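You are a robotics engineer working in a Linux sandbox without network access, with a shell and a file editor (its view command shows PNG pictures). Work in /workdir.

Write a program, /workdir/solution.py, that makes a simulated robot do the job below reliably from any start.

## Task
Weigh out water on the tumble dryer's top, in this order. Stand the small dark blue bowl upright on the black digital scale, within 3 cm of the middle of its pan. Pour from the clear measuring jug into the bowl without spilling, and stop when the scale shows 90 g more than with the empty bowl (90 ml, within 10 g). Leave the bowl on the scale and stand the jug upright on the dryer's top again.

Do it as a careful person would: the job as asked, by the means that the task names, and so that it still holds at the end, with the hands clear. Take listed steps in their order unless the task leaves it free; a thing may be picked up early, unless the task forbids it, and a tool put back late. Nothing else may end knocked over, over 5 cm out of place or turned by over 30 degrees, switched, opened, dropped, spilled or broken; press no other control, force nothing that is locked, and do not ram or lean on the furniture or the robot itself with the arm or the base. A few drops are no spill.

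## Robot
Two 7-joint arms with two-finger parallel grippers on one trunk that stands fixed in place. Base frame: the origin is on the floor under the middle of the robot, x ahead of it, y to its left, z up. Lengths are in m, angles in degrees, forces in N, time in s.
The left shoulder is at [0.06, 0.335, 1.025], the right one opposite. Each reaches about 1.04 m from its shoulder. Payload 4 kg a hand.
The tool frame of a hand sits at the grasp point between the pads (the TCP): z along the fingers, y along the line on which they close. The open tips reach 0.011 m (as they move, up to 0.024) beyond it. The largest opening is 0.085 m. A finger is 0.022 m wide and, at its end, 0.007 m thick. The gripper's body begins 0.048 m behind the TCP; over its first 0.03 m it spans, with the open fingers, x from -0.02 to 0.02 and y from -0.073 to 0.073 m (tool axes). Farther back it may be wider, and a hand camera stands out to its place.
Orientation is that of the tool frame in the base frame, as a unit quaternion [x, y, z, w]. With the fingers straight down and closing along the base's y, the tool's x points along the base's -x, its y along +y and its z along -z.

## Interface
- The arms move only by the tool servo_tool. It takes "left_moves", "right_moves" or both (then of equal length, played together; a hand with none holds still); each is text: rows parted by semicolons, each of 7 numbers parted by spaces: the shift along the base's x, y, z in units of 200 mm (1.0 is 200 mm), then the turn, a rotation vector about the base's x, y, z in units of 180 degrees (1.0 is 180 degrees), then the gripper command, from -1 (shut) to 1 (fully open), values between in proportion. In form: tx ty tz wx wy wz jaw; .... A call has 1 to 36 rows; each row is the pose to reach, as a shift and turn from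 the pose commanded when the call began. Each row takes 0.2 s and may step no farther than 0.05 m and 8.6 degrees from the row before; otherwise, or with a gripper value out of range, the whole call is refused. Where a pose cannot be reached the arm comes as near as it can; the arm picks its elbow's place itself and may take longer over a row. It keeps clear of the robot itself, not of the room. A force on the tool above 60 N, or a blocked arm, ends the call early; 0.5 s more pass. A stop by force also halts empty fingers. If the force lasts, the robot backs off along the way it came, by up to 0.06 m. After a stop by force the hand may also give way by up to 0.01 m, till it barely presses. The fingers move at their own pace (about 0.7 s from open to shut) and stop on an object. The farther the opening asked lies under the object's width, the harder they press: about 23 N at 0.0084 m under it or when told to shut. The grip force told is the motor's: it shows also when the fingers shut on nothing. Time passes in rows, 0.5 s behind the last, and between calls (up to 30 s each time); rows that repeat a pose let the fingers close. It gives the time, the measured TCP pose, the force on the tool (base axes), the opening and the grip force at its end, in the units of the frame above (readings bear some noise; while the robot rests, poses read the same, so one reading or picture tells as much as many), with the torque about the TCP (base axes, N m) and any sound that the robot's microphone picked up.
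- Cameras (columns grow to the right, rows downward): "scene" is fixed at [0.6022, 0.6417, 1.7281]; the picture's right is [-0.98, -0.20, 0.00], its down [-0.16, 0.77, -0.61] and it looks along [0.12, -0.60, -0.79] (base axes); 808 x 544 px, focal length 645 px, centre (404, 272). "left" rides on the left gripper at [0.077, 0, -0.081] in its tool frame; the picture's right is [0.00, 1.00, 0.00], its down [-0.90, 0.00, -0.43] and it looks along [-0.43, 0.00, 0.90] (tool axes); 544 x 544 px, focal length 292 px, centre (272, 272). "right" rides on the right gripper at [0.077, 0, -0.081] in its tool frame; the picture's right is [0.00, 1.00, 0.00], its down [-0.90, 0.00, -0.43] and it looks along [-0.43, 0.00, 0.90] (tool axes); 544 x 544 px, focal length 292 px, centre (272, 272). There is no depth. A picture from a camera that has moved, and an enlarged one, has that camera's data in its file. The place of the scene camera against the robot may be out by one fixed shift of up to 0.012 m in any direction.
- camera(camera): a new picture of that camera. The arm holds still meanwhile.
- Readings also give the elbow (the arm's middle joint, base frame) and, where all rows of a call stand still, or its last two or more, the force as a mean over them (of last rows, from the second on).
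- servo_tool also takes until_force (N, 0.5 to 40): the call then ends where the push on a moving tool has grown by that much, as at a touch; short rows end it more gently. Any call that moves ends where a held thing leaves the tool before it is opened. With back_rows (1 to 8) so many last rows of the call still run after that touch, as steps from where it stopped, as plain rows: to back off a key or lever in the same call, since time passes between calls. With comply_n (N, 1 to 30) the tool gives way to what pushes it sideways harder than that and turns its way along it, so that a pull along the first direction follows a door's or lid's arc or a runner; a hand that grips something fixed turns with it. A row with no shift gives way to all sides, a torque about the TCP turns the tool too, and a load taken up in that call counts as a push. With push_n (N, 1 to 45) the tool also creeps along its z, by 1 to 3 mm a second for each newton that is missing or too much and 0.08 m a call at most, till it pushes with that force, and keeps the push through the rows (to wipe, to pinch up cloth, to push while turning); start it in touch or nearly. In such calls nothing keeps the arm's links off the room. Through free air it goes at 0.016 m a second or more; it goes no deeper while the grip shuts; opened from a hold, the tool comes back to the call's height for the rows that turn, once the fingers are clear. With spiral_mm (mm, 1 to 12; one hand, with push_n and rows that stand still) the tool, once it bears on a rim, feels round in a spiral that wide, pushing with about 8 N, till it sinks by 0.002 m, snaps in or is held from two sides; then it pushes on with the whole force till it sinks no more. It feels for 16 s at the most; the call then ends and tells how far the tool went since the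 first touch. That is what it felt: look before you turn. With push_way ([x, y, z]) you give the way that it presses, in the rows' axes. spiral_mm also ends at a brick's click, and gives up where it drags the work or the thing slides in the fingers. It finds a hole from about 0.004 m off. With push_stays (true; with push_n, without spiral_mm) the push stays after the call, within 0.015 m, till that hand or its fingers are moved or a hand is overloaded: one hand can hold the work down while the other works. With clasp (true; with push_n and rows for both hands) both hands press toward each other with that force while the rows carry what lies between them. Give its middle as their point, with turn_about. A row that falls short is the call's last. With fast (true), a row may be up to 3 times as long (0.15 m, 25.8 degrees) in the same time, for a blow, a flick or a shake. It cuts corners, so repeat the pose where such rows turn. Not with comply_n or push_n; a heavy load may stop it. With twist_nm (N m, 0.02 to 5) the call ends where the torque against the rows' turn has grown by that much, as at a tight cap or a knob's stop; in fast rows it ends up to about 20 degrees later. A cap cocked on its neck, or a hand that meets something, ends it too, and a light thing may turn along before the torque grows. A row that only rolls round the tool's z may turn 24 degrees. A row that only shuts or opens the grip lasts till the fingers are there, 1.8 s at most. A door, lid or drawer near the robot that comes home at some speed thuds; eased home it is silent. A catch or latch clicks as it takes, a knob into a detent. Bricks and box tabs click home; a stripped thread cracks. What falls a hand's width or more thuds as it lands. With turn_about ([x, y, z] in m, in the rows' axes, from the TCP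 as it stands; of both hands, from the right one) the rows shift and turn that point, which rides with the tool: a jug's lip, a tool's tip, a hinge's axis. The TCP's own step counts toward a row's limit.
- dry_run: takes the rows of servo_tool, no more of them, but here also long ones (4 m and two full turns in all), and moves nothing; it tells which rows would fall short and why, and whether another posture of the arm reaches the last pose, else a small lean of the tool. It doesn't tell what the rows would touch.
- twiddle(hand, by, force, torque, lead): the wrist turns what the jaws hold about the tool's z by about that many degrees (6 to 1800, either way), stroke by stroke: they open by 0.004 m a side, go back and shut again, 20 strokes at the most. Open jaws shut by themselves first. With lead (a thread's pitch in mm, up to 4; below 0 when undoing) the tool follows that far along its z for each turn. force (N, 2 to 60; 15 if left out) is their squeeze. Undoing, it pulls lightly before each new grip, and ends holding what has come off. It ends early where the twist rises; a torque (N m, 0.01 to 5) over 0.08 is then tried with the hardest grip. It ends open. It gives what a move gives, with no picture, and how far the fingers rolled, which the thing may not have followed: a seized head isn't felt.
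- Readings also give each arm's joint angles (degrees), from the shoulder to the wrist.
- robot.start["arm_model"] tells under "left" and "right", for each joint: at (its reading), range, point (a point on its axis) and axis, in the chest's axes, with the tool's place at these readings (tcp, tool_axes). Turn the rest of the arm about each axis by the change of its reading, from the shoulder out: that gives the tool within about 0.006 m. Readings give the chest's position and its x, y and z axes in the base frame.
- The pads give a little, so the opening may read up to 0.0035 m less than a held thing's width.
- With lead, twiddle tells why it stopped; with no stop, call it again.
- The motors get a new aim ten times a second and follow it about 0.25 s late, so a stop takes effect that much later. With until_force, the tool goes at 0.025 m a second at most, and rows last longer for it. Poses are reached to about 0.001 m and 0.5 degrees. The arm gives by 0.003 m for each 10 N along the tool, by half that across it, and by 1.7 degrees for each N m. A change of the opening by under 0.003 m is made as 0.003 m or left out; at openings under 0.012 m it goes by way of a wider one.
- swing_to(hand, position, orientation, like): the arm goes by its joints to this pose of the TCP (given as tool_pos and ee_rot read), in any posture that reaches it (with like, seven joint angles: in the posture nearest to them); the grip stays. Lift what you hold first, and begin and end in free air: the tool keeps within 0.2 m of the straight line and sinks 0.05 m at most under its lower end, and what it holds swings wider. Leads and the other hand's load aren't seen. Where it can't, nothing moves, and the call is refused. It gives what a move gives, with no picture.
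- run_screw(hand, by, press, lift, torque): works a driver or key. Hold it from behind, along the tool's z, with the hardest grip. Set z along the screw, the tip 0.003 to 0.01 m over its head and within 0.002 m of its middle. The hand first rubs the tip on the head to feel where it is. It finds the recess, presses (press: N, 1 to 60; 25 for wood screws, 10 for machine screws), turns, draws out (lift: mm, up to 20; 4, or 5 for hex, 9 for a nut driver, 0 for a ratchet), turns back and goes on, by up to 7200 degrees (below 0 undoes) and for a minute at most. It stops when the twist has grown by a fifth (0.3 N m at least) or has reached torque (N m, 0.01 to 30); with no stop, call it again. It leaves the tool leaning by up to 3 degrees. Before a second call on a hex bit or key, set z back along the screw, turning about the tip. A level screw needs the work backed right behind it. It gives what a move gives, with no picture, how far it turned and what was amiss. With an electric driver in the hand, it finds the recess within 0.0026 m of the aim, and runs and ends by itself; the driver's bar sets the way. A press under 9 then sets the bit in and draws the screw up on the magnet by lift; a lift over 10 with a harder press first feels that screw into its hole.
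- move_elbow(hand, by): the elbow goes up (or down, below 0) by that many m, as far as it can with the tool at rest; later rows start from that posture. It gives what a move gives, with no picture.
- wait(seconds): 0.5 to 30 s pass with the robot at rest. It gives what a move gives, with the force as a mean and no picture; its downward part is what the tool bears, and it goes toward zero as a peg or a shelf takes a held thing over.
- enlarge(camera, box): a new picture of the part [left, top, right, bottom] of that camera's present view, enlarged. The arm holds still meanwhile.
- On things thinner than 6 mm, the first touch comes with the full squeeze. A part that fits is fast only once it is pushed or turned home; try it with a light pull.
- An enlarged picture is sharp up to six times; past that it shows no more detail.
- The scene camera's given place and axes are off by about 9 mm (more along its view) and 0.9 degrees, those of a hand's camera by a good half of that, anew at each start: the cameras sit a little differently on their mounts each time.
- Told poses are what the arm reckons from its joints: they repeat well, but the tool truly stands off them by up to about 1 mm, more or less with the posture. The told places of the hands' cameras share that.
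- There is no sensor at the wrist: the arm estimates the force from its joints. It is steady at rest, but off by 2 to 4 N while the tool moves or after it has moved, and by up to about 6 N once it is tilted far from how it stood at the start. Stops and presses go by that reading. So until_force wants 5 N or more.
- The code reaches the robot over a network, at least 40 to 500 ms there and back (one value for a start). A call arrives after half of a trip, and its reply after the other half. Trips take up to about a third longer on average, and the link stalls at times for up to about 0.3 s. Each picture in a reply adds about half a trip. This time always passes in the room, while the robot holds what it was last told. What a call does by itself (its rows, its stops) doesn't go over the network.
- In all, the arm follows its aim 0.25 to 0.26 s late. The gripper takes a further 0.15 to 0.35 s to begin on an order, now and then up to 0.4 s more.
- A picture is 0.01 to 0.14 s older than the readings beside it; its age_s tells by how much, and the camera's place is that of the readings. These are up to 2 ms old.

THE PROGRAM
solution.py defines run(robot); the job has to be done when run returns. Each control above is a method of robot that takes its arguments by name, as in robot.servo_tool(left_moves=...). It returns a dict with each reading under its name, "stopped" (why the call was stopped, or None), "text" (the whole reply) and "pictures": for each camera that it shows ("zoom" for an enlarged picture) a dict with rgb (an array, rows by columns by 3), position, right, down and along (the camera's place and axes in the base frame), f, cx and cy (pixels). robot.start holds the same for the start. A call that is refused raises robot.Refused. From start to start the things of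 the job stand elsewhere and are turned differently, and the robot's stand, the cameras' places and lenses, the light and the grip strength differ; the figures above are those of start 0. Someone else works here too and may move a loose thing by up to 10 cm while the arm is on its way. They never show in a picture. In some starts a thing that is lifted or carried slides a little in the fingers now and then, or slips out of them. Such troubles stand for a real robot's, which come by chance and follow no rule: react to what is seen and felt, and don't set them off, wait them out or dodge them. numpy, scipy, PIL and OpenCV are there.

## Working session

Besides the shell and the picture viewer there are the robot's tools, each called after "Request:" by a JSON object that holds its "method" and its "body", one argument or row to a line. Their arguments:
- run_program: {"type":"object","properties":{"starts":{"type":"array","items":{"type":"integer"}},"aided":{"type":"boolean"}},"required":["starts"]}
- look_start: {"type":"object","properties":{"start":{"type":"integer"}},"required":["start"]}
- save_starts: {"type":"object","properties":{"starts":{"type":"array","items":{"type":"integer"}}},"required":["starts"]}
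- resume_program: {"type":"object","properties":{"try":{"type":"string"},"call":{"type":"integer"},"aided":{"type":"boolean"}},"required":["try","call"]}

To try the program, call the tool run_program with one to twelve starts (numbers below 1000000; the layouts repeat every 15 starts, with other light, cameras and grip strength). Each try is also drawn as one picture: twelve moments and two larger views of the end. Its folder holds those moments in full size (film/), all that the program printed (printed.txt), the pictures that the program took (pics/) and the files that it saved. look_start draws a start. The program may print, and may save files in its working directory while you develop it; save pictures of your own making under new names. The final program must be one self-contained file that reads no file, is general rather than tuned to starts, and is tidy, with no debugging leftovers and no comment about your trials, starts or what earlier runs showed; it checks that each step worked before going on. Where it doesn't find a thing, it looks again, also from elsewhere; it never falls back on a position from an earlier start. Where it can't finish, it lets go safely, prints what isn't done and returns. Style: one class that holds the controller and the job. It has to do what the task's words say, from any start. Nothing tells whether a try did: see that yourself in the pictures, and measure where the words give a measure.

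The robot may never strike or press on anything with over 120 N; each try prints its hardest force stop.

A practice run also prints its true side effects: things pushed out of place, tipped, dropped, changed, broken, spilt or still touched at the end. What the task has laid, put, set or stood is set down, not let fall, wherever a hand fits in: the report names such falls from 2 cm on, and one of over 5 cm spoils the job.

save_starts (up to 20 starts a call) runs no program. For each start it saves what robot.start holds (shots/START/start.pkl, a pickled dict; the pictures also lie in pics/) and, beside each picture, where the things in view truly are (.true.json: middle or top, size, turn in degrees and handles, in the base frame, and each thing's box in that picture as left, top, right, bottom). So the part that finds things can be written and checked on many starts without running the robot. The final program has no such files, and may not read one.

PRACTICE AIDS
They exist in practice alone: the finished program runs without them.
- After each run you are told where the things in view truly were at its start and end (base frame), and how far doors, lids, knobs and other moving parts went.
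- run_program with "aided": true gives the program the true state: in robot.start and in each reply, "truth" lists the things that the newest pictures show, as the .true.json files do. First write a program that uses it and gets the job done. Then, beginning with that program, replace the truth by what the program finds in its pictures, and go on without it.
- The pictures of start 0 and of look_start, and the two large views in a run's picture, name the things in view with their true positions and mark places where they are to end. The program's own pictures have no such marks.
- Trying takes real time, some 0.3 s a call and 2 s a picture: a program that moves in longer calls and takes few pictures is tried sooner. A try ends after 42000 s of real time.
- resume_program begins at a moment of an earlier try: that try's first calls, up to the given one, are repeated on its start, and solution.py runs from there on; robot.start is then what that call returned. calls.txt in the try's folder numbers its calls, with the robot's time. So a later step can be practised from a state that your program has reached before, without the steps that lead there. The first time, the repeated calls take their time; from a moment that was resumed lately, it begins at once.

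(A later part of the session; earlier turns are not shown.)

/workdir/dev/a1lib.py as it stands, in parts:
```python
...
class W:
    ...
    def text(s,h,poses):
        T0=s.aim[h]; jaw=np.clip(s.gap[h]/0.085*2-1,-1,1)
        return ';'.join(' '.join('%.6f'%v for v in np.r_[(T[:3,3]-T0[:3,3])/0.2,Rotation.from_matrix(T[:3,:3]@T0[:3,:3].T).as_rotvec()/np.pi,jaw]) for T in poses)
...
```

Request:
{"method": "run_program", "body": {
  "starts": [124,125,126,127,128,129,130,131,132,133,134,135]
}}

```text
start 124: the program ran to its end; ended at 158 s after 100 calls; force stops 0; side effects: none; picture: runs/024_start124/film.png
truly, at the start (base frame, m): lather bowl middle [0.833, 0.22, 0.871], turned -9.0 degrees; powder scale pan top [0.768, 0.07, 0.868], turned -90.0 degrees; water jug middle [0.789, -0.174, 0.922], turned -149.0 degrees; tumble dryer top top [0.882, 0.05, 0.85], turned -90.0 degrees; powder scale tare button middle [0.664, 0.015, 0.869], slid to -0.0 (shut 0.0, open 0.002); tumble dryer power button middle [0.591, -0.1, 0.76], slid to -0.0 (shut 0.0, open 0.002); tumble dryer program dial middle [0.583, 0.055, 0.776], turned to 0.0 degrees (shut 0.0, open 315.0)
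truly, at the end (base frame, m): lather bowl middle [0.773, 0.071, 0.889], turned -4.0 degrees; powder scale pan top [0.768, 0.07, 0.868], turned -90.0 degrees; water jug middle [0.753, -0.155, 0.922], turned -85.0 degrees; tumble dryer top top [0.882, 0.05, 0.85], turned -90.0 degrees; powder scale tare button middle [0.664, 0.015, 0.869], slid to -0.0 (shut 0.0, open 0.002); powder scale middle [0.75, 0.07, 0.859], turned -90.0 degrees; tumble dryer program dial middle [0.583, 0.055, 0.776], turned to 0.0 degrees (shut 0.0, open 315.0); tumble dryer power button middle [0.591, -0.1, 0.76], slid to -0.0 (shut 0.0, open 0.002); vinegar bowl middle [0.74, -0.41, 0.876], turned -90.0 degrees; tumble dryer water tank middle [0.665, 0.238, 0.768], slid to 0.0 (shut 0.0, open 0.2)
truly, parts that move: powder scale tare button slides from 0 (shut) to 2 (open) mm: -0 at the start, -0 to -0 on the way, -0 at the end; tumble dryer power button slides from 0 (shut) to 2 (open) mm: -0 at the start, -0 to -0 on the way, -0 at the end; tumble dryer program dial turns from 0 (shut) to 315 (open) degrees: 0 at the start, 0 to 0 on the way, 0 at the end; tumble dryer water tank slides from 0 (shut) to 200 (open) mm: 0 at the start, 0 to 0 on the way, 0 at the end; tumble dryer start button slides from 0 (shut) to 2 (open) mm: -0 at the start, -0 to -0 on the way, -0 at the end; kettle lid turns from 0 (shut) to 82 (open) degrees: -0 at the start, -0 to -0 on the way, -0 at the end; kettle switch turns from 0 (shut) to 14 (open) degrees: 0 at the start, 0 to 0 on the way, 0 at the end; washing machine soap drawer slides from 0 (shut) to 200 (open) mm: 0 at the start, 0 to 0 on the way, 0 at the end
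Done: the bowl stands on the scale with 89 g of water, and the jug stands on the dryer.

start 125: the program ran to its end; ended at 165 s after 110 calls; force stops 0; side effects: none; picture: runs/024_start125/film.png
truly, at the start (base frame, m): lather bowl middle [0.595, 0.187, 0.871], turned 29.0 degrees; powder scale pan top [0.718, -0.03, 0.868], turned -90.0 degrees; water jug middle [0.654, -0.209, 0.922], turned -176.0 degrees; tumble dryer top top [0.832, -0.05, 0.85], turned -90.0 degrees; powder scale tare button middle [0.614, -0.085, 0.869], slid to -0.0 (shut 0.0, open 0.002); tumble dryer program dial middle [0.533, -0.045, 0.776], turned to 0.0 degrees (shut 0.0, open 315.0); tumble dryer power button middle [0.541, -0.2, 0.76], slid to -0.0 (shut 0.0, open 0.002); powder scale middle [0.7, -0.03, 0.859], turned -90.0 degrees; tumble dryer start button middle [0.541, -0.305, 0.76], slid to -0.0 (shut 0.0, open 0.002)
truly, at the end (base frame, m): lather bowl middle [0.723, -0.036, 0.889], turned 28.0 degrees; powder scale pan top [0.718, -0.03, 0.868], turned -90.0 degrees; water jug middle [0.698, -0.248, 0.922], turned -87.0 degrees; tumble dryer top top [0.832, -0.05, 0.85], turned -90.0 degrees; powder scale tare button middle [0.614, -0.085, 0.869], slid to -0.0 (shut 0.0, open 0.002); powder scale middle [0.7, -0.03, 0.859], turned -90.0 degrees; kettle lid middle [0.951, -0.176, 1.065], turned to -0.0 degrees (shut 0.0, open 82.0); tumble dryer program dial middle [0.533, -0.045, 0.776], turned to 0.0 degrees (shut 0.0, open 315.0); kettle switch middle [0.853, -0.228, 0.888], turned to 0.0 degrees (shut 0.0, open 14.0); tumble dryer water tank middle [0.615, 0.138, 0.768], slid to 0.0 (shut 0.0, open 0.2)
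truly, parts that move: powder scale tare button slides from 0 (shut) to 2 (open) mm: -0 at the start, -0 to -0 on the way, -0 at the end; tumble dryer program dial turns from 0 (shut) to 315 (open) degrees: 0 at the start, 0 to 0 on the way, 0 at the end; tumble dryer power button slides from 0 (shut) to 2 (open) mm: -0 at the start, -0 to -0 on the way, -0 at the end; tumble dryer start button slides from 0 (shut) to 2 (open) mm: -0 at the start, -0 to -0 on the way, -0 at the end; tumble dryer water tank slides from 0 (shut) to 200 (open) mm: 0 at the start, 0 to 0 on the way, 0 at the end; kettle lid turns from 0 (shut) to 82 (open) degrees: -0 at the start, -0 to -0 on the way, -0 at the end; kettle switch turns from 0 (shut) to 14 (open) degrees: 0 at the start, 0 to 0 on the way, 0 at the end; washing machine soap drawer slides from 0 (shut) to 200 (open) mm: 0 at the start, 0 to 0 on the way, 0 at the end
Done: the bowl stands on the scale with 88 g of water, and the jug stands on the dryer.

start 126: the program ran to its end; ended at 169 s after 98 calls; force stops 0; side effects: none; picture: runs/024_start126/film.png
truly, at the start (base frame, m): lather bowl middle [0.845, 0.205, 0.871], turned -120.0 degrees; powder scale pan top [0.818, 0.02, 0.868], turned -90.0 degrees; water jug middle [0.805, -0.2, 0.922], turned -150.0 degrees; tumble dryer top top [0.932, 0.0, 0.85], turned -90.0 degrees; powder scale tare button middle [0.714, -0.035, 0.869], slid to -0.0 (shut 0.0, open 0.002); tumble dryer power button middle [0.641, -0.15, 0.76], slid to -0.0 (shut 0.0, open 0.002); tumble dryer program dial middle [0.633, 0.005, 0.776], turned to 0.0 degrees (shut 0.0, open 315.0); tumble dryer start button middle [0.641, -0.255, 0.76], slid to -0.0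 (shut 0.0, open 0.002)
truly, at the end (base frame, m): lather bowl middle [0.817, 0.019, 0.889], turned -117.0 degrees; powder scale pan top [0.818, 0.02, 0.868], turned -90.0 degrees; water jug middle [0.792, -0.208, 0.922], turned -92.0 degrees; tumble dryer top top [0.932, 0.0, 0.85], turned -90.0 degrees; powder scale tare button middle [0.714, -0.035, 0.869], slid to -0.0 (shut 0.0, open 0.002); tumble dryer power button middle [0.641, -0.15, 0.76], slid to -0.0 (shut 0.0, open 0.002); tumble dryer start button middle [0.641, -0.255, 0.76], slid to -0.0 (shut 0.0, open 0.002); powder scale middle [0.8, 0.02, 0.859], turned -90.0 degrees; tumble dryer water tank middle [0.715, 0.188, 0.768], slid to 0.0 (shut 0.0, open 0.2); tumble dryer program dial middle [0.633, 0.005, 0.776], turned to 0.0 degrees (shut 0.0, open 315.0)
truly, parts that move: powder scale tare button slides from 0 (shut) to 2 (open) mm: -0 at the start, -0 to -0 on the way, -0 at the end; tumble dryer power button slides from 0 (shut) to 2 (open) mm: -0 at the start, -0 to -0 on the way, -0 at the end; tumble dryer program dial turns from 0 (shut) to 315 (open) degrees: 0 at the start, 0 to 0 on the way, 0 at the end; tumble dryer start button slides from 0 (shut) to 2 (open) mm: -0 at the start, -0 to -0 on the way, -0 at the end; tumble dryer water tank slides from 0 (shut) to 200 (open) mm: 0 at the start, 0 to 0 on the way, 0 at the end; kettle switch turns from 0 (shut) to 14 (open) degrees: 0 at the start, 0 to 0 on the way, 0 at the end; kettle lid turns from 0 (shut) to 82 (open) degrees: -0 at the start, -0 to -0 on the way, -0 at the end; washing machine soap drawer slides from 0 (shut) to 200 (open) mm: 0 at the start, 0 to 0 on the way, 0 at the end
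Done: the bowl stands on the scale with 86 g of water, and the jug stands on the dryer.

start 127: the program ran to its end; ended at 213 s after 119 calls; force stops 0; side effects: none; picture: runs/024_start127/film.png
truly, at the start (base frame, m): lather bowl middle [0.813, 0.2, 0.871], turned 153.0 degrees; powder scale pan top [0.718, 0.02, 0.868], turned -90.0 degrees; water jug middle [0.664, -0.235, 0.922], turned -16.0 degrees; tumble dryer top top [0.832, 0.0, 0.85], turned -90.0 degrees; powder scale tare button middle [0.614, -0.035, 0.869], slid to -0.0 (shut 0.0, open 0.002); tumble dryer program dial middle [0.533, 0.005, 0.776], turned to 0.0 degrees (shut 0.0, open 315.0); tumble dryer water tank middle [0.615, 0.188, 0.768], slid to 0.0 (shut 0.0, open 0.2); powder scale middle [0.7, 0.02, 0.859], turned -90.0 degrees; tumble dryer power button middle [0.541, -0.15, 0.76], slid to -0.0 (shut 0.0, open 0.002)
truly, at the end (base frame, m): lather bowl middle [0.72, 0.019, 0.889], turned 155.0 degrees; powder scale pan top [0.718, 0.02, 0.868], turned -90.0 degrees; water jug middle [0.7, -0.199, 0.922], turned -89.0 degrees; tumble dryer top top [0.832, 0.0, 0.85], turned -90.0 degrees; powder scale tare button middle [0.614, -0.035, 0.869], slid to -0.0 (shut 0.0, open 0.002); powder scale middle [0.7, 0.02, 0.859], turned -90.0 degrees; tumble dryer water tank middle [0.615, 0.188, 0.768], slid to 0.0 (shut 0.0, open 0.2); kettle switch middle [0.853, -0.178, 0.888], turned to 0.0 degrees (shut 0.0, open 14.0); kettle lid middle [0.951, -0.126, 1.065], turned to -0.0 degrees (shut 0.0, open 82.0); vinegar bowl middle [0.69, -0.46, 0.876], turned -90.0 degrees; tumble dryer program dial middle [0.533, 0.005, 0.776], turned to 0.0 degrees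 (shut 0.0, open 315.0)
truly, parts that move: powder scale tare button slides from 0 (shut) to 2 (open) mm: -0 at the start, -0 to -0 on the way, -0 at the end; tumble dryer program dial turns from 0 (shut) to 315 (open) degrees: 0 at the start, 0 to 0 on the way, 0 at the end; tumble dryer water tank slides from 0 (shut) to 200 (open) mm: 0 at the start, 0 to 0 on the way, 0 at the end; tumble dryer power button slides from 0 (shut) to 2 (open) mm: -0 at the start, -0 to -0 on the way, -0 at the end; tumble dryer start button slides from 0 (shut) to 2 (open) mm: -0 at the start, -0 to -0 on the way, -0 at the end; kettle switch turns from 0 (shut) to 14 (open) degrees: 0 at the start, 0 to 0 on the way, 0 at the end; kettle lid turns from 0 (shut) to 82 (open) degrees: -0 at the start, -0 to -0 on the way, -0 at the end; washing machine soap drawer slides from 0 (shut) to 200 (open) mm: 0 at the start, 0 to 0 on the way, 0 at the end
Done: the bowl stands on the scale with 91 g of water, and the jug stands on the dryer.

start 128: the program ran to its end; ended at 142 s after 85 calls; force stops 0; side effects: none; picture: runs/024_start128/film.png
truly, at the start (base frame, m): lather bowl middle [0.888, 0.2, 0.871], turned -174.0 degrees; powder scale pan top [0.718, 0.07, 0.868], turned -90.0 degrees; water jug middle [0.758, -0.137, 0.922], turned -77.0 degrees; tumble dryer top top [0.832, 0.05, 0.85], turned -90.0 degrees; powder scale tare button middle [0.614, 0.015, 0.869], slid to -0.0 (shut 0.0, open 0.002); tumble dryer program dial middle [0.533, 0.055, 0.776], turned to 0.0 degrees (shut 0.0, open 315.0); tumble dryer water tank middle [0.615, 0.238, 0.768], slid to 0.0 (shut 0.0, open 0.2); powder scale middle [0.7, 0.07, 0.859], turned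 -90.0 degrees; tumble dryer power button middle [0.541, -0.1, 0.76], slid to -0.0 (shut 0.0, open 0.002)
truly, at the end (base frame, m): lather bowl middle [0.719, 0.068, 0.889], turned -173.0 degrees; powder scale pan top [0.718, 0.07, 0.868], turned -90.0 degrees; water jug middle [0.758, -0.135, 0.922], turned -74.0 degrees; tumble dryer top top [0.832, 0.05, 0.85], turned -90.0 degrees; powder scale tare button middle [0.614, 0.015, 0.869], slid to -0.0 (shut 0.0, open 0.002); powder scale middle [0.7, 0.07, 0.859], turned -90.0 degrees; vinegar bowl middle [0.69, -0.41, 0.876], turned -90.0 degrees; tumble dryer water tank middle [0.615, 0.238, 0.768], slid to 0.0 (shut 0.0, open 0.2); tumble dryer program dial middle [0.533, 0.055, 0.776], turned to 0.0 degrees (shut 0.0, open 315.0); kettle switch middle [0.853, -0.128, 0.888], turned to 0.0 degrees (shut 0.0, open 14.0); kettle lid middle [0.951, -0.076, 1.065], turned to -0.0 degrees (shut 0.0, open 82.0)
truly, parts that move: powder scale tare button slides from 0 (shut) to 2 (open) mm: -0 at the start, -0 to -0 on the way, -0 at the end; tumble dryer program dial turns from 0 (shut) to 315 (open) degrees: 0 at the start, 0 to 0 on the way, 0 at the end; tumble dryer water tank slides from 0 (shut) to 200 (open) mm: 0 at the start, 0 to 0 on the way, 0 at the end; tumble dryer power button slides from 0 (shut) to 2 (open) mm: -0 at the start, -0 to -0 on the way, -0 at the end; tumble dryer start button slides from 0 (shut) to 2 (open) mm: -0 at the start, -0 to -0 on the way, -0 at the end; kettle switch turns from 0 (shut) to 14 (open) degrees: 0 at the start, 0 to 0 on the way, 0 at the end; kettle lid turns from 0 (shut) to 82 (open) degrees: -0 at the start, -0 to -0 on the way, -0 at the end; washing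 machine soap drawer slides from 0 (shut) to 200 (open) mm: 0 at the start, 0 to 0 on the way, 0 at the end
Done: the bowl stands on the scale with 89 g of water, and the jug stands on the dryer.

start 129: the program ran to its end; ended at 182 s after 119 calls; force stops 0; side effects: none; picture: runs/024_start129/film.png
truly, at the start (base frame, m): lather bowl middle [0.798, 0.288, 0.871], turned 146.0 degrees; powder scale pan top [0.768, 0.07, 0.868], turned -90.0 degrees; water jug middle [0.774, -0.133, 0.922], turned 101.0 degrees; tumble dryer top top [0.882, 0.05, 0.85], turned -90.0 degrees; powder scale tare button middle [0.664, 0.015, 0.869], slid to -0.0 (shut 0.0, open 0.002)
truly, at the end (base frame, m): lather bowl middle [0.771, 0.063, 0.889], turned 149.0 degrees; powder scale pan top [0.768, 0.07, 0.868], turned -90.0 degrees; water jug middle [0.751, -0.156, 0.922], turned -86.0 degrees; tumble dryer top top [0.882, 0.05, 0.85], turned -90.0 degrees; powder scale tare button middle [0.664, 0.015, 0.869], slid to -0.0 (shut 0.0, open 0.002); powder scale middle [0.75, 0.07, 0.859], turned -90.0 degrees; tumble dryer start button middle [0.591, -0.205, 0.76], slid to -0.0 (shut 0.0, open 0.002); tumble dryer program dial middle [0.583, 0.055, 0.776], turned to 0.0 degrees (shut 0.0, open 315.0); tumble dryer water tank middle [0.665, 0.238, 0.768], slid to 0.0 (shut 0.0, open 0.2); vinegar bowl middle [0.74, -0.41, 0.876], turned -90.0 degrees
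truly, parts that move: powder scale tare button slides from 0 (shut) to 2 (open) mm: -0 at the start, -0 to -0 on the way, -0 at the end; tumble dryer program dial turns from 0 (shut) to 315 (open) degrees: 0 at the start, 0 to 0 on the way, 0 at the end; tumble dryer water tank slides from 0 (shut) to 200 (open) mm: 0 at the start, 0 to 0 on the way, 0 at the end; tumble dryer start button slides from 0 (shut) to 2 (open) mm: -0 at the start, -0 to -0 on the way, -0 at the end; tumble dryer power button slides from 0 (shut) to 2 (open) mm: -0 at the start, -0 to -0 on the way, -0 at the end; kettle switch turns from 0 (shut) to 14 (open) degrees: 0 at the start, 0 to 0 on the way, 0 at the end; kettle lid turns from 0 (shut) to 82 (open) degrees: -0 at the start, -0 to -0 on the way, -0 at the end; washing machine soap drawer slides from 0 (shut) to 200 (open) mm: 0 at the start, 0 to 0 on the way, 0 at the end
Done: the bowl stands on the scale with 88 g of water, and the jug stands on the dryer.

start 130: the program ran to its end; ended at 164 s after 102 calls; force stops 0; side effects: none; picture: runs/024_start130/film.png
truly, at the start (base frame, m): lather bowl middle [0.981, 0.244, 0.871], turned 141.0 degrees; powder scale pan top [0.818, 0.02, 0.868], turned -90.0 degrees; water jug middle [0.83, -0.209, 0.922], turned -137.0 degrees; tumble dryer top top [0.932, 0.0, 0.85], turned -90.0 degrees; powder scale tare button middle [0.714, -0.035, 0.869], slid to -0.0 (shut 0.0, open 0.002); tumble dryer program dial middle [0.633, 0.005, 0.776], turned to 0.0 degrees (shut 0.0, open 315.0)
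truly, at the end (base frame, m): lather bowl middle [0.82, 0.017, 0.889], turned 140.0 degrees; powder scale pan top [0.818, 0.02, 0.868], turned -90.0 degrees; water jug middle [0.8, -0.203, 0.922], turned -89.0 degrees; tumble dryer top top [0.932, 0.0, 0.85], turned -90.0 degrees; powder scale tare button middle [0.714, -0.035, 0.869], slid to -0.0 (shut 0.0, open 0.002); tumble dryer power button middle [0.641, -0.15, 0.76], slid to -0.0 (shut 0.0, open 0.002); tumble dryer start button middle [0.641, -0.255, 0.76], slid to -0.0 (shut 0.0, open 0.002); powder scale middle [0.8, 0.02, 0.859], turned -90.0 degrees; tumble dryer water tank middle [0.715, 0.188, 0.768], slid to 0.0 (shut 0.0, open 0.2); tumble dryer program dial middle [0.633, 0.005, 0.776], turned to 0.0 degrees (shut 0.0, open 315.0)
truly, parts that move: powder scale tare button slides from 0 (shut) to 2 (open) mm: -0 at the start, -0 to -0 on the way, -0 at the end; tumble dryer program dial turns from 0 (shut) to 315 (open) degrees: 0 at the start, 0 to 0 on the way, 0 at the end; tumble dryer water tank slides from 0 (shut) to 200 (open) mm: 0 at the start, 0 to 0 on the way, 0 at the end; tumble dryer power button slides from 0 (shut) to 2 (open) mm: -0 at the start, -0 to -0 on the way, -0 at the end; tumble dryer start button slides from 0 (shut) to 2 (open) mm: -0 at the start, -0 to -0 on the way, -0 at the end; tap spout turns from 0 (shut) to 60 (open) degrees: 0 at the start, 0 to 0 on the way, 0 at the end; kettle lid turns from 0 (shut) to 82 (open) degrees: -0 at the start, -0 to -0 on the way, -0 at the end; kettle switch turns from 0 (shut) to 14 (open) degrees: 0 at the start, 0 to 0 on the way, 0 at the end
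Done: the bowl stands on the scale with 92 g of water, and the jug stands on the dryer.

start 131: the program ran to its end; ended at 192 s after 122 calls; force stops 0; side effects: none; picture: runs/024_start131/film.png
truly, at the start (base frame, m): lather bowl middle [0.859, 0.218, 0.871], turned -175.0 degrees; powder scale pan top [0.768, 0.07, 0.868], turned -90.0 degrees; water jug middle [0.749, -0.139, 0.922], turned 73.0 degrees; tumble dryer top top [0.882, 0.05, 0.85], turned -90.0 degrees; powder scale tare button middle [0.664, 0.015, 0.869], slid to -0.0 (shut 0.0, open 0.002); tumble dryer program dial middle [0.583, 0.055, 0.776], turned to 0.0 degrees (shut 0.0, open 315.0); tumble dryer water tank middle [0.665, 0.238, 0.768], slid to 0.0 (shut 0.0, open 0.2)
truly, at the end (base frame, m): lather bowl middle [0.769, 0.063, 0.889], turned -167.0 degrees; powder scale pan top [0.768, 0.07, 0.868], turned -90.0 degrees; water jug middle [0.754, -0.158, 0.922], turned -73.0 degrees; tumble dryer top top [0.882, 0.05, 0.85], turned -90.0 degrees; powder scale tare button middle [0.664, 0.015, 0.869], slid to -0.0 (shut 0.0, open 0.002); powder scale middle [0.75, 0.07, 0.859], turned -90.0 degrees; tumble dryer start button middle [0.591, -0.205, 0.76], slid to -0.0 (shut 0.0, open 0.002); tumble dryer program dial middle [0.583, 0.055, 0.776], turned to 0.0 degrees (shut 0.0, open 315.0); tumble dryer power button middle [0.591, -0.1, 0.76], slid to -0.0 (shut 0.0, open 0.002); vinegar bowl middle [0.74, -0.41, 0.876], turned -90.0 degrees; tumble dryer water tank middle [0.665, 0.238, 0.768], slid to 0.0 (shut 0.0, open 0.2)
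truly, parts that move: powder scale tare button slides from 0 (shut) to 2 (open) mm: -0 at the start, -0 to -0 on the way, -0 at the end; tumble dryer program dial turns from 0 (shut) to 315 (open) degrees: 0 at the start, 0 to 0 on the way, 0 at the end; tumble dryer water tank slides from 0 (shut) to 200 (open) mm: 0 at the start, 0 to 0 on the way, 0 at the end; tumble dryer start button slides from 0 (shut) to 2 (open) mm: -0 at the start, -0 to -0 on the way, -0 at the end; tumble dryer power button slides from 0 (shut) to 2 (open) mm: -0 at the start, -0 to -0 on the way, -0 at the end; kettle lid turns from 0 (shut) to 82 (open) degrees: -0 at the start, -0 to -0 on the way, -0 at the end; kettle switch turns from 0 (shut) to 14 (open) degrees: 0 at the start, 0 to 0 on the way, 0 at the end; washing machine soap drawer slides from 0 (shut) to 200 (open) mm: 0 at the start, 0 to 0 on the way, 0 at the end
Done: the bowl stands on the scale with 87 g of water, and the jug stands on the dryer.

start 132: the program ran to its end; ended at 177 s after 117 calls; force stops 0; side effects: none; picture: runs/024_start132/film.png
truly, at the start (base frame, m): lather bowl middle [0.938, 0.156, 0.871], turned 145.0 degrees; powder scale pan top [0.768, 0.02, 0.868], turned -90.0 degrees; water jug middle [0.762, -0.222, 0.922], turned 82.0 degrees; tumble dryer top top [0.882, 0.0, 0.85], turned -90.0 degrees
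truly, at the end (base frame, m): lather bowl middle [0.775, 0.019, 0.889], turned 159.0 degrees; powder scale pan top [0.768, 0.02, 0.868], turned -90.0 degrees; water jug middle [0.75, -0.199, 0.922], turned -75.0 degrees; tumble dryer top top [0.882, 0.0, 0.85], turned -90.0 degrees; powder scale tare button middle [0.664, -0.035, 0.869], slid to -0.0 (shut 0.0, open 0.002); powder scale middle [0.75, 0.02, 0.859], turned -90.0 degrees; tumble dryer water tank middle [0.665, 0.188, 0.768], slid to 0.0 (shut 0.0, open 0.2); tumble dryer program dial middle [0.583, 0.005, 0.776], turned to 0.0 degrees (shut 0.0, open 315.0)
truly, parts that move: powder scale tare button slides from 0 (shut) to 2 (open) mm: -0 at the start, -0 to -0 on the way, -0 at the end; tumble dryer water tank slides from 0 (shut) to 200 (open) mm: 0 at the start, 0 to 0 on the way, 0 at the end; tumble dryer program dial turns from 0 (shut) to 315 (open) degrees: 0 at the start, 0 to 0 on the way, 0 at the end; tumble dryer power button slides from 0 (shut) to 2 (open) mm: -0 at the start, -0 to -0 on the way, -0 at the end; tumble dryer start button slides from 0 (shut) to 2 (open) mm: -0 at the start, -0 to -0 on the way, -0 at the end; kettle lid turns from 0 (shut) to 82 (open) degrees: -0 at the start, -0 to -0 on the way, -0 at the end; kettle switch turns from 0 (shut) to 14 (open) degrees: 0 at the start, 0 to 0 on the way, 0 at the end; cold tap turns from 0 (shut) to 85 (open) degrees: 0 at the start, 0 to 0 on the way, 0 at the end
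Done: the bowl stands on the scale with 87 g of water, and the jug stands on the dryer.

start 133: the program ran to its end; ended at 176 s after 102 calls; force stops 0; side effects: none; picture: runs/024_start133/film.png
truly, at the start (base frame, m): lather bowl middle [0.858, 0.247, 0.871], turned -118.0 degrees; powder scale pan top [0.768, 0.02, 0.868], turned -90.0 degrees; water jug middle [0.676, -0.19, 0.922], turned 154.0 degrees; tumble dryer top top [0.882, 0.0, 0.85], turned -90.0 degrees; powder scale tare button middle [0.664, -0.035, 0.869], slid to -0.0 (shut 0.0, open 0.002); tumble dryer power button middle [0.591, -0.15, 0.76], slid to -0.0 (shut 0.0, open 0.002); tumble dryer start button middle [0.591, -0.255, 0.76], slid to -0.0 (shut 0.0, open 0.002); tumble dryer program dial middle [0.583, 0.005, 0.776], turned to 0.0 degrees (shut 0.0, open 315.0)
truly, at the end (base frame, m): lather bowl middle [0.77, 0.018, 0.889], turned -116.0 degrees; powder scale pan top [0.768, 0.02, 0.868], turned -90.0 degrees; water jug middle [0.748, -0.208, 0.922], turned -102.0 degrees; tumble dryer top top [0.882, 0.0, 0.85], turned -90.0 degrees; powder scale tare button middle [0.664, -0.035, 0.869], slid to -0.0 (shut 0.0, open 0.002); powder scale middle [0.75, 0.02, 0.859], turned -90.0 degrees; tumble dryer start button middle [0.591, -0.255, 0.76], slid to -0.0 (shut 0.0, open 0.002); tumble dryer water tank middle [0.665, 0.188, 0.768], slid to 0.0 (shut 0.0, open 0.2); tumble dryer program dial middle [0.583, 0.005, 0.776], turned to 0.0 degrees (shut 0.0, open 315.0)
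truly, parts that move: powder scale tare button slides from 0 (shut) to 2 (open) mm: -0 at the start, -0 to -0 on the way, -0 at the end; tumble dryer power button slides from 0 (shut) to 2 (open) mm: -0 at the start, -0 to -0 on the way, -0 at the end; tumble dryer start button slides from 0 (shut) to 2 (open) mm: -0 at the start, -0 to -0 on the way, -0 at the end; tumble dryer program dial turns from 0 (shut) to 315 (open) degrees: 0 at the start, 0 to 0 on the way, 0 at the end; tumble dryer water tank slides from 0 (shut) to 200 (open) mm: 0 at the start, 0 to 0 on the way, 0 at the end; cold tap turns from 0 (shut) to 85 (open) degrees: 0 at the start, 0 to 0 on the way, 0 at the end; kettle switch turns from 0 (shut) to 14 (open) degrees: 0 at the start, 0 to 0 on the way, 0 at the end; kettle lid turns from 0 (shut) to 82 (open) degrees: -0 at the start, -0 to -0 on the way, -0 at the end
Done: the bowl stands on the scale with 91 g of water, and the jug stands on the dryer.

start 134: the program ran to its end; ended at 177 s after 98 calls; force stops 0; side effects: none; picture: runs/024_start134/film.png
truly, at the start (base frame, m): lather bowl middle [0.985, 0.159, 0.871], turned -9.0 degrees; powder scale pan top [0.768, 0.07, 0.868], turned -90.0 degrees; water jug middle [0.801, -0.182, 0.922], turned -89.0 degrees; tumble dryer top top [0.882, 0.05, 0.85], turned -90.0 degrees; powder scale tare button middle [0.664, 0.015, 0.869], slid to -0.0 (shut 0.0, open 0.002); tumble dryer power button middle [0.591, -0.1, 0.76], slid to -0.0 (shut 0.0, open 0.002); tumble dryer start button middle [0.591, -0.205, 0.76], slid to -0.0 (shut 0.0, open 0.002); tumble dryer program dial middle [0.583, 0.055, 0.776], turned to 0.0 degrees (shut 0.0, open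 315.0); powder scale middle [0.75, 0.07, 0.859], turned -90.0 degrees
truly, at the end (base frame, m): lather bowl middle [0.766, 0.068, 0.889], turned -8.0 degrees; powder scale pan top [0.768, 0.07, 0.868], turned -90.0 degrees; water jug middle [0.803, -0.18, 0.922], turned -87.0 degrees; tumble dryer top top [0.882, 0.05, 0.85], turned -90.0 degrees; powder scale tare button middle [0.664, 0.015, 0.869], slid to -0.0 (shut 0.0, open 0.002); powder scale middle [0.75, 0.07, 0.859], turned -90.0 degrees; tumble dryer program dial middle [0.583, 0.055, 0.776], turned to 0.0 degrees (shut 0.0, open 315.0); vinegar bowl middle [0.74, -0.41, 0.876], turned -90.0 degrees; tumble dryer water tank middle [0.665, 0.238, 0.768], slid to 0.0 (shut 0.0, open 0.2)
truly, parts that move: powder scale tare button slides from 0 (shut) to 2 (open) mm: -0 at the start, -0 to -0 on the way, -0 at the end; tumble dryer power button slides from 0 (shut) to 2 (open) mm: -0 at the start, -0 to -0 on the way, -0 at the end; tumble dryer start button slides from 0 (shut) to 2 (open) mm: -0 at the start, -0 to -0 on the way, -0 at the end; tumble dryer program dial turns from 0 (shut) to 315 (open) degrees: 0 at the start, 0 to 0 on the way, 0 at the end; tumble dryer water tank slides from 0 (shut) to 200 (open) mm: 0 at the start, 0 to 0 on the way, 0 at the end; kettle lid turns from 0 (shut) to 82 (open) degrees: -0 at the start, -0 to -0 on the way, -0 at the end; kettle switch turns from 0 (shut) to 14 (open) degrees: 0 at the start, 0 to 0 on the way, 0 at the end; washing machine soap drawer slides from 0 (shut) to 200 (open) mm: 0 at the start, 0 to 0 on the way, 0 at the end
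Done: the bowl stands on the scale with 85 g of water, and the jug stands on the dryer.

start 135: the program ran to its end; ended at 175 s after 119 calls; force stops 0; side effects: none; picture: runs/024_start135/film.png
truly, at the start (base frame, m): lather bowl middle [0.884, 0.25, 0.871], turned -145.0 degrees; powder scale pan top [0.768, 0.07, 0.868], turned -90.0 degrees; water jug middle [0.741, -0.163, 0.922], turned 62.0 degrees; tumble dryer top top [0.882, 0.05, 0.85], turned -90.0 degrees
truly, at the end (base frame, m): lather bowl middle [0.769, 0.062, 0.889], turned -143.0 degrees; powder scale pan top [0.768, 0.07, 0.868], turned -90.0 degrees; water jug middle [0.754, -0.15, 0.922], turned -74.0 degrees; tumble dryer top top [0.882, 0.05, 0.85], turned -90.0 degrees; powder scale tare button middle [0.664, 0.015, 0.869], slid to -0.0 (shut 0.0, open 0.002); powder scale middle [0.75, 0.07, 0.859], turned -90.0 degrees; tumble dryer start button middle [0.591, -0.205, 0.76], slid to -0.0 (shut 0.0, open 0.002); tumble dryer program dial middle [0.583, 0.055, 0.776], turned to 0.0 degrees (shut 0.0, open 315.0); vinegar bowl middle [0.74, -0.41, 0.876], turned -90.0 degrees; tumble dryer water tank middle [0.665, 0.238, 0.768], slid to 0.0 (shut 0.0, open 0.2)
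truly, parts that move: powder scale tare button slides from 0 (shut) to 2 (open) mm: -0 at the start, -0 to -0 on the way, -0 at the end; tumble dryer program dial turns from 0 (shut) to 315 (open) degrees: 0 at the start, 0 to 0 on the way, 0 at the end; tumble dryer water tank slides from 0 (shut) to 200 (open) mm: 0 at the start, 0 to 0 on the way, 0 at the end; tumble dryer start button slides from 0 (shut) to 2 (open) mm: -0 at the start, -0 to -0 on the way, -0 at the end; tumble dryer power button slides from 0 (shut) to 2 (open) mm: -0 at the start, -0 to -0 on the way, -0 at the end; kettle lid turns from 0 (shut) to 82 (open) degrees: -0 at the start, -0 to -0 on the way, -0 at the end; kettle switch turns from 0 (shut) to 14 (open) degrees: 0 at the start, 0 to 0 on the way, 0 at the end; cold tap turns from 0 (shut) to 85 (open) degrees: 0 at the start, 0 to 0 on the way, 0 at the end
Done: the bowl stands on the scale with 91 g of water, and the jug stands on the dryer.
```

```bash
cd /workdir && python dev/endcheck.py 024 && python dev/levels.py 024 | sed 's/np.float64//g' && python - <<'EOF'
import glob
s={'swing_to':'W','camera':'c','enlarge':'z','dry_run':'D','servo_tool':'.'}
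for d in sorted(glob.glob('runs/02[34]_start*')):
    print(d[-3:], ''.join(s.get(l.split()[3], '?') for l in open(d+'/calls.txt') if l.strip() and l[0].isdigit()))
EOF
cmp solution.py dev/final.py && cmp solution.py runs/024_start135/solution.py && cmp solution.py runs/023_start112/solution.py && echo "solution.py is the file that was tried"; grep -nE "open\(|truth|pickle|\.start\b|print\(" solution.py
```

```text
024_start124 [(81.5), (82.0), (71.0)] scale 89 jug lost 91
024_start125 [(81.5), (81.0), (71.0)] scale 88 jug lost 86
024_start126 [(80.5), (81.0), (70.5)] scale 86 jug lost 86
024_start127 [(81.5), (81.0), (71.0)] scale 91 jug lost 86
024_start128 [(81.5), (70.5)] scale 89 jug lost 93
024_start129 [(80.5), (80.5), (81.0), (70.5)] scale 88 jug lost 84
024_start130 [(82.0), (82.0), (70.5)] scale 92 jug lost 97
024_start131 [(80.0), (79.5), (79.5), (69.5)] scale 87 jug lost 84
024_start132 [(81.0), (81.0), (81.0), (70.5)] scale 87 jug lost 88
024_start133 [(81.5), (81.0), (70.5)] scale 91 jug lost 91
024_start134 [(80.5), (70.0)] scale 85 jug lost 88
024_start135 [(80.5), (80.0), (80.0), (70.0)] scale 91 jug lost 84
112 WcWcczzD.c.c...czz......Wczzc.czD.c.........Wc.czWW.c...czzD...czz.czz.czz.czz.czz......W..Wc.czWczz
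113 WcWcczzD.c.c...czz......Wczzc.czWW.c...czzD...czz.czz.czz.czz......W..Wc.czWczz
114 WcWcczzD.c.c.c...czz......Wczzc.czD.c.........Wc.czD.c.........Wc.czWW.c...czzD...czz.czz.czz.czz.czz......W..Wc.czWczz
115 WcWcczzD.c.c.c...czz......Wczzc.czD.c.........Wc.czWW.c...czzD...czz.czz.czz.czz.czz......W..Wc.czWczz
116 WcWcczzD.c.c.c...czz......Wczzc.czD.c.........Wc.czD.c.........Wc.czWW.c...czzD...czz.czz.czz.czz.czz......W..Wc.czWczz
117 WcWcczzD.c.c.c...czz......Wczzc.czD.c.........Wc.czD.c.........Wc.czWW.c...czzD...czz.czz.czz.czz.czz......W..Wc.czWczz
118 WcWcczzD.c.c...czz......Wczzc.czD.c.........Wc.czWW.c...czzD...czz.czz.czz.czz.czz......W..Wc.czWczz
119 WcWcczzD.c.c.c...czz......Wczzc.czWW.c...czzD...czz.czzz.czz.czz......W..Wc.czWczz
120 WcWcczzD.c.c.c......WczzD.c.c...czz......Wczzc.cz.cz.cz.czWc.czD.c.........Wc.czD.c.........Wc.czWW.c...czzD...czz.czz.czz.czz.czz......W..Wc.czWczz
121 WcWcczzD.c.c.c...czz......Wczzc.czWW.c...czzD...czz.czz.czz.czz.czz......W..Wc.czWczz
122 WcWcczzD.c.c...czz......Wczzc.czD.c.........Wc.czD.c.........Wc.czWW.c...czzD...czz.czz.czz.czz.czz......W..Wc.czWczz
123 WcWcczzD.c.c.c...czz......Wczzc.czD.c.........Wc.czWW.c...czzD...czz.czz.czz.czz.czz......W..Wc.czWczz
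124 WcWcczzD.c.c...czz......Wczzc.czD.c.........Wc.czWW.c...czzD...czz.czz.czz.czz.czz......W..Wc.czWczz
125 WcWcczzD.c.c...czz......Wczzc.czD.c.........Wc.czWW.c...czzD...czz.czz.czz.czz.czz......W..Wc.czWczzzzzzWcWczz
126 WcWcczzD.c.c.c...czz......Wczzc.czD.c.........Wc.czWW.c...czzD...czz.czz.czz.czz......W..Wc.czWczz
127 WcWcczzD.c.c.c......WczzD.c.c.c...czz......Wczzc.czD.c.........Wc.czWW.c...czzD...czz.czz.czz.czz.czz......W..Wc.czWczz
128 WcWcczzD.c.c.c...czz......Wczzc.czWW.c...czzD...czz.czz.czz.czz.czz......W..Wc.czWczz
129 WcWcczzD.c.c.c...czz......Wczzc.czD.c.........Wc.czD.c.........Wc.czWW.c...czzD...czz.czz.czz.czz.czz......W..Wc.czWczz
130 WcWcczzD.c.c.c...czz......Wczzc.czD.c.........Wc.czWW.c...czzD...czz.czz.czz.czz.czz......W..Wc.czWczz
131 WcWcczzD.c.c.cD.c.c.c...czz......Wczzc.czD.c.........Wc.czD.c.........Wc.czWW.c...czzD...czz.czz.czz.czz......W..Wc.czWczz
132 WcWcczzD.c.c...czz......Wczzc.czD.c.........Wc.czD.c.........Wc.czWW.c...czzD...czz.czz.czz.czz.czz......W..Wc.czWczz
133 WcWcczzD.c.c.c...czz......Wczzc.czD.c.........Wc.czWW.c...czzD...czz.czz.czz.czz.czz......W..Wc.czWczz
134 WcWcczzD.c.c.c......WczzD.c.c.c...czz......Wczzc.czWW.c...czzD...czz.czz.czz.czz......W..Wc.czWczz
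135 WcWcczzD.c.c.c...czz......Wczzc.czD.c.........Wc.czD.c.........Wc.czWW.c...czzD...czz.czz.czz.czz.czz......W..Wc.czWczz
solution.py is the file that was tried
375:        self.state = robot.start
792:            print('Done: the bowl stands on the scale with %d g of water, and the jug stands on the dryer.' % water)
795:            print('Not done: %s; %d g of %d g are weighed out.' % (trouble, water, TARGET))
```

View /workdir/dev/endcheck_024.png

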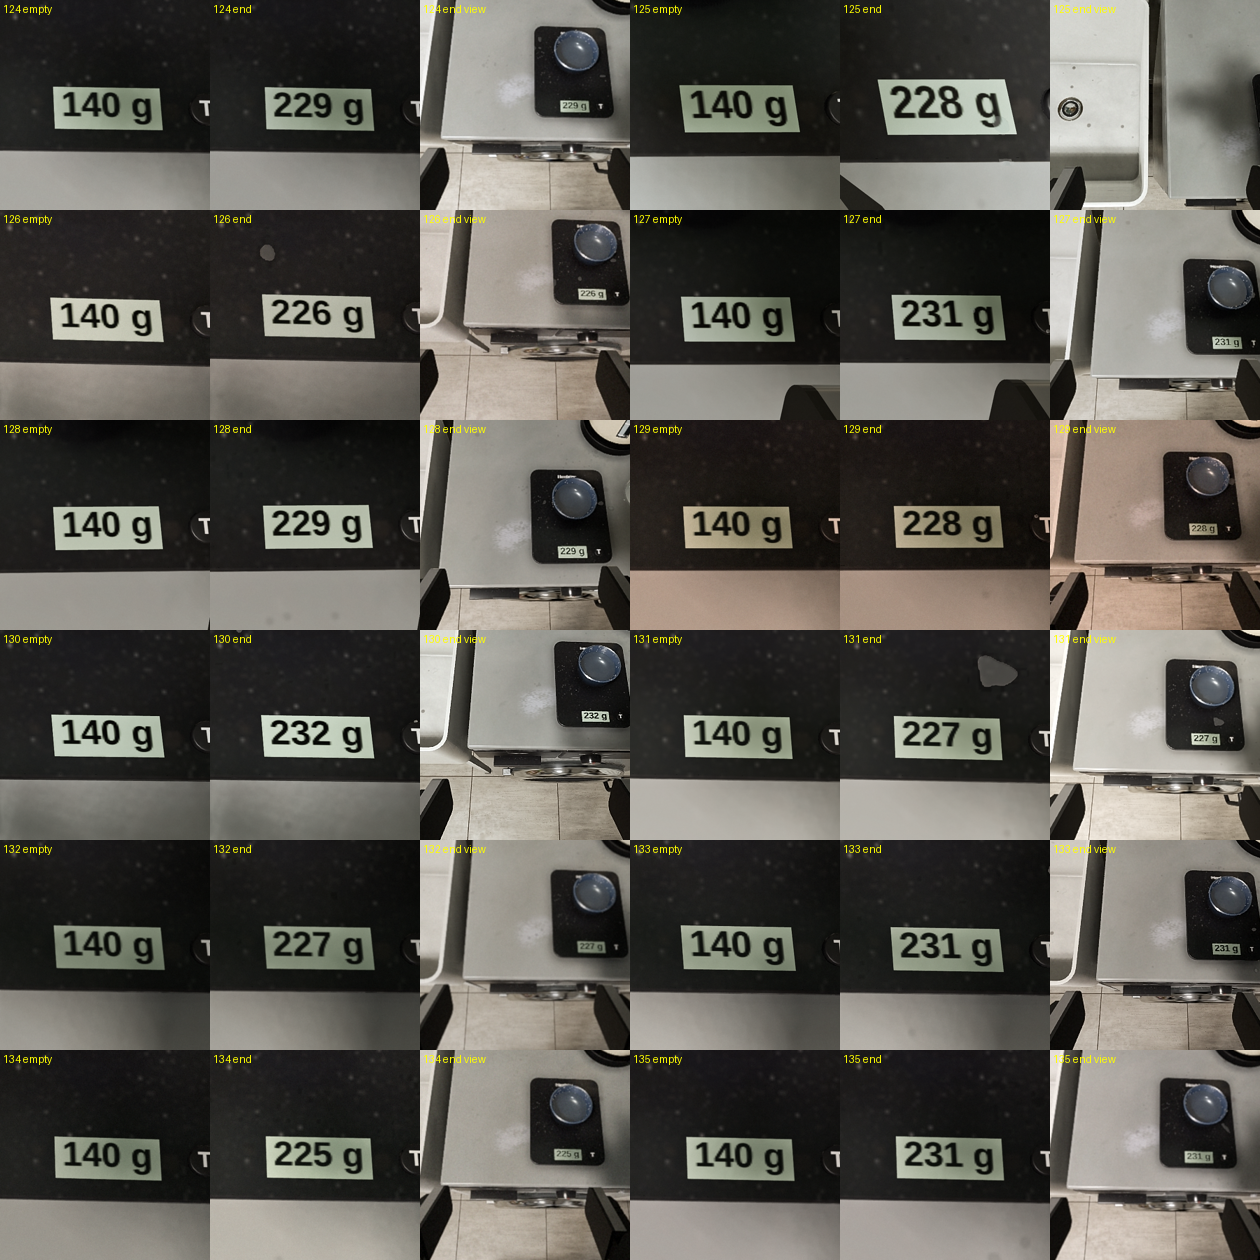

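View /workdir/dev/ends_024.png

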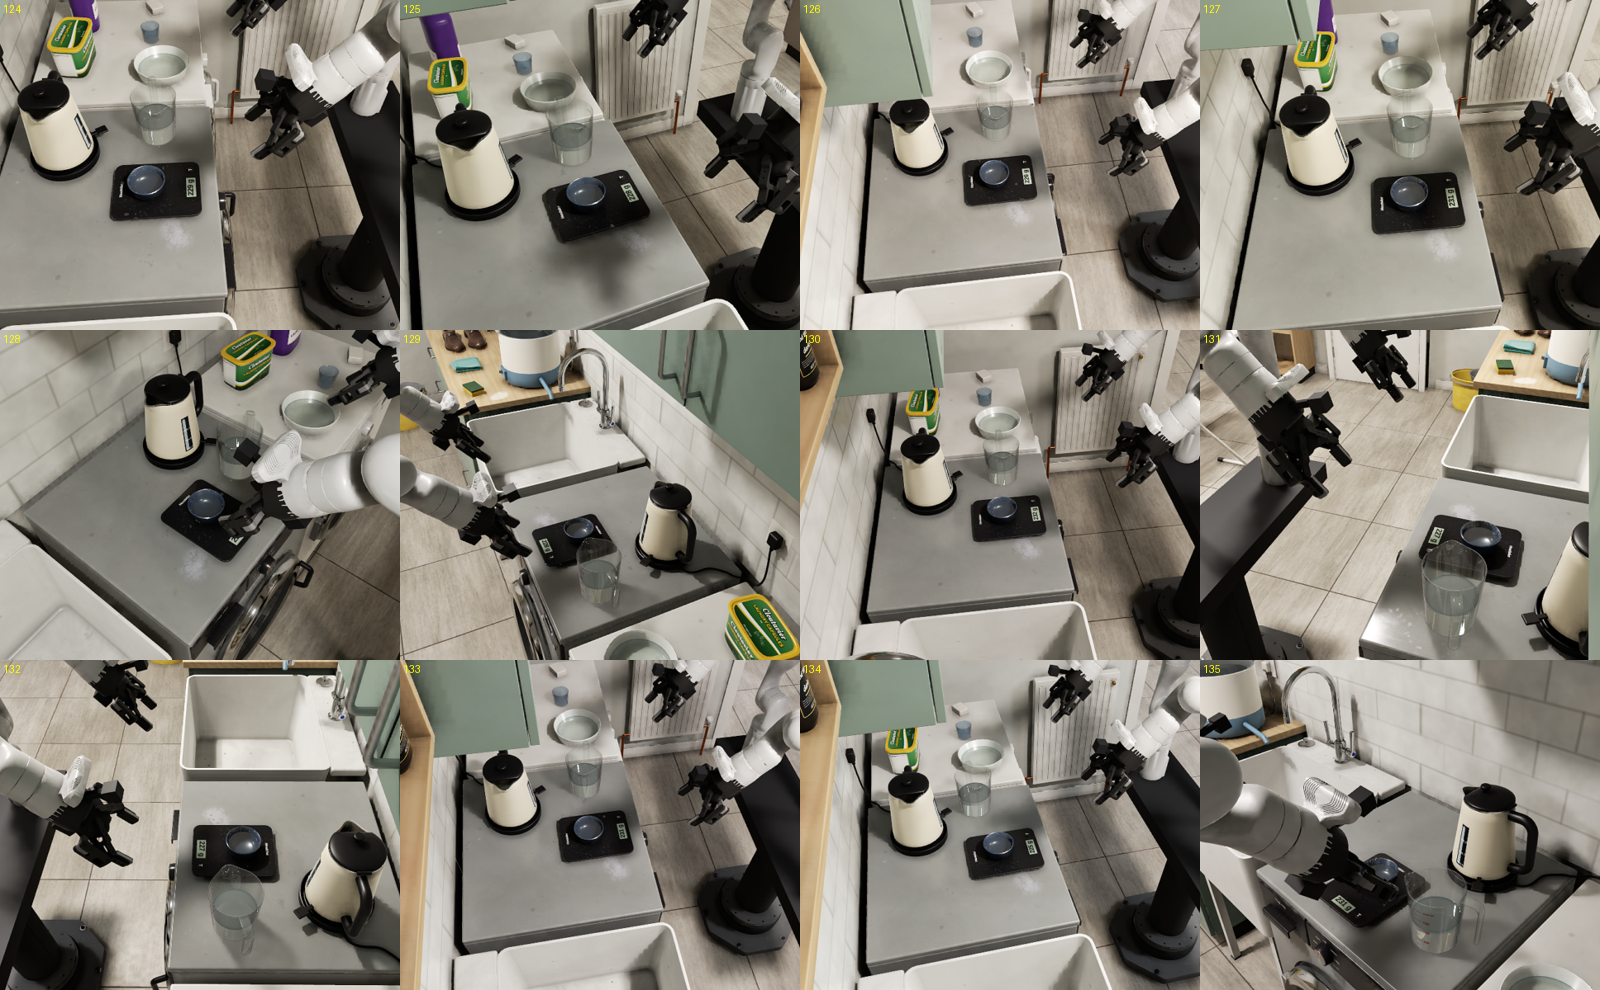

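```bash
cd /workdir && python - <<'EOF'
import glob, os
from PIL import Image, ImageDraw
sheet = Image.new('RGB', (6 * 260, 4 * 260))
for r, d in enumerate(['runs/023_start120', 'runs/024_start127', 'runs/024_start134']):
    pics = sorted(glob.glob(d + '/pics/*_left.png'), key=lambda p: int(os.path.basename(p).split('_')[0]))[2:8]
    for c, p in enumerate(pics):
        im = Image.open(p).convert('RGB').resize((260, 260)); ImageDraw.Draw(im).text((3, 3), d[-3:] + ' ' + os.path.basename(p), fill=(255, 255, 0)); sheet.paste(im, (260 * c, 260 * r))
d = 'runs/024_start125'
pics = sorted(glob.glob(d + '/pics/*.png'), key=lambda p: int(os.path.basename(p).split('_')[0]))[-11:]
for c, p in enumerate([pics[i] for i in (0, 1, 6, 7, 8, 10)]):
    im = Image.open(p).convert('RGB').resize((260, 260)); ImageDraw.Draw(im).text((3, 3), d[-3:] + ' ' + os.path.basename(p), fill=(255, 255, 0)); sheet.paste(im, (260 * c, 780))
sheet.save('dev/retries.png')
EOF
```

```text
(no output)
```

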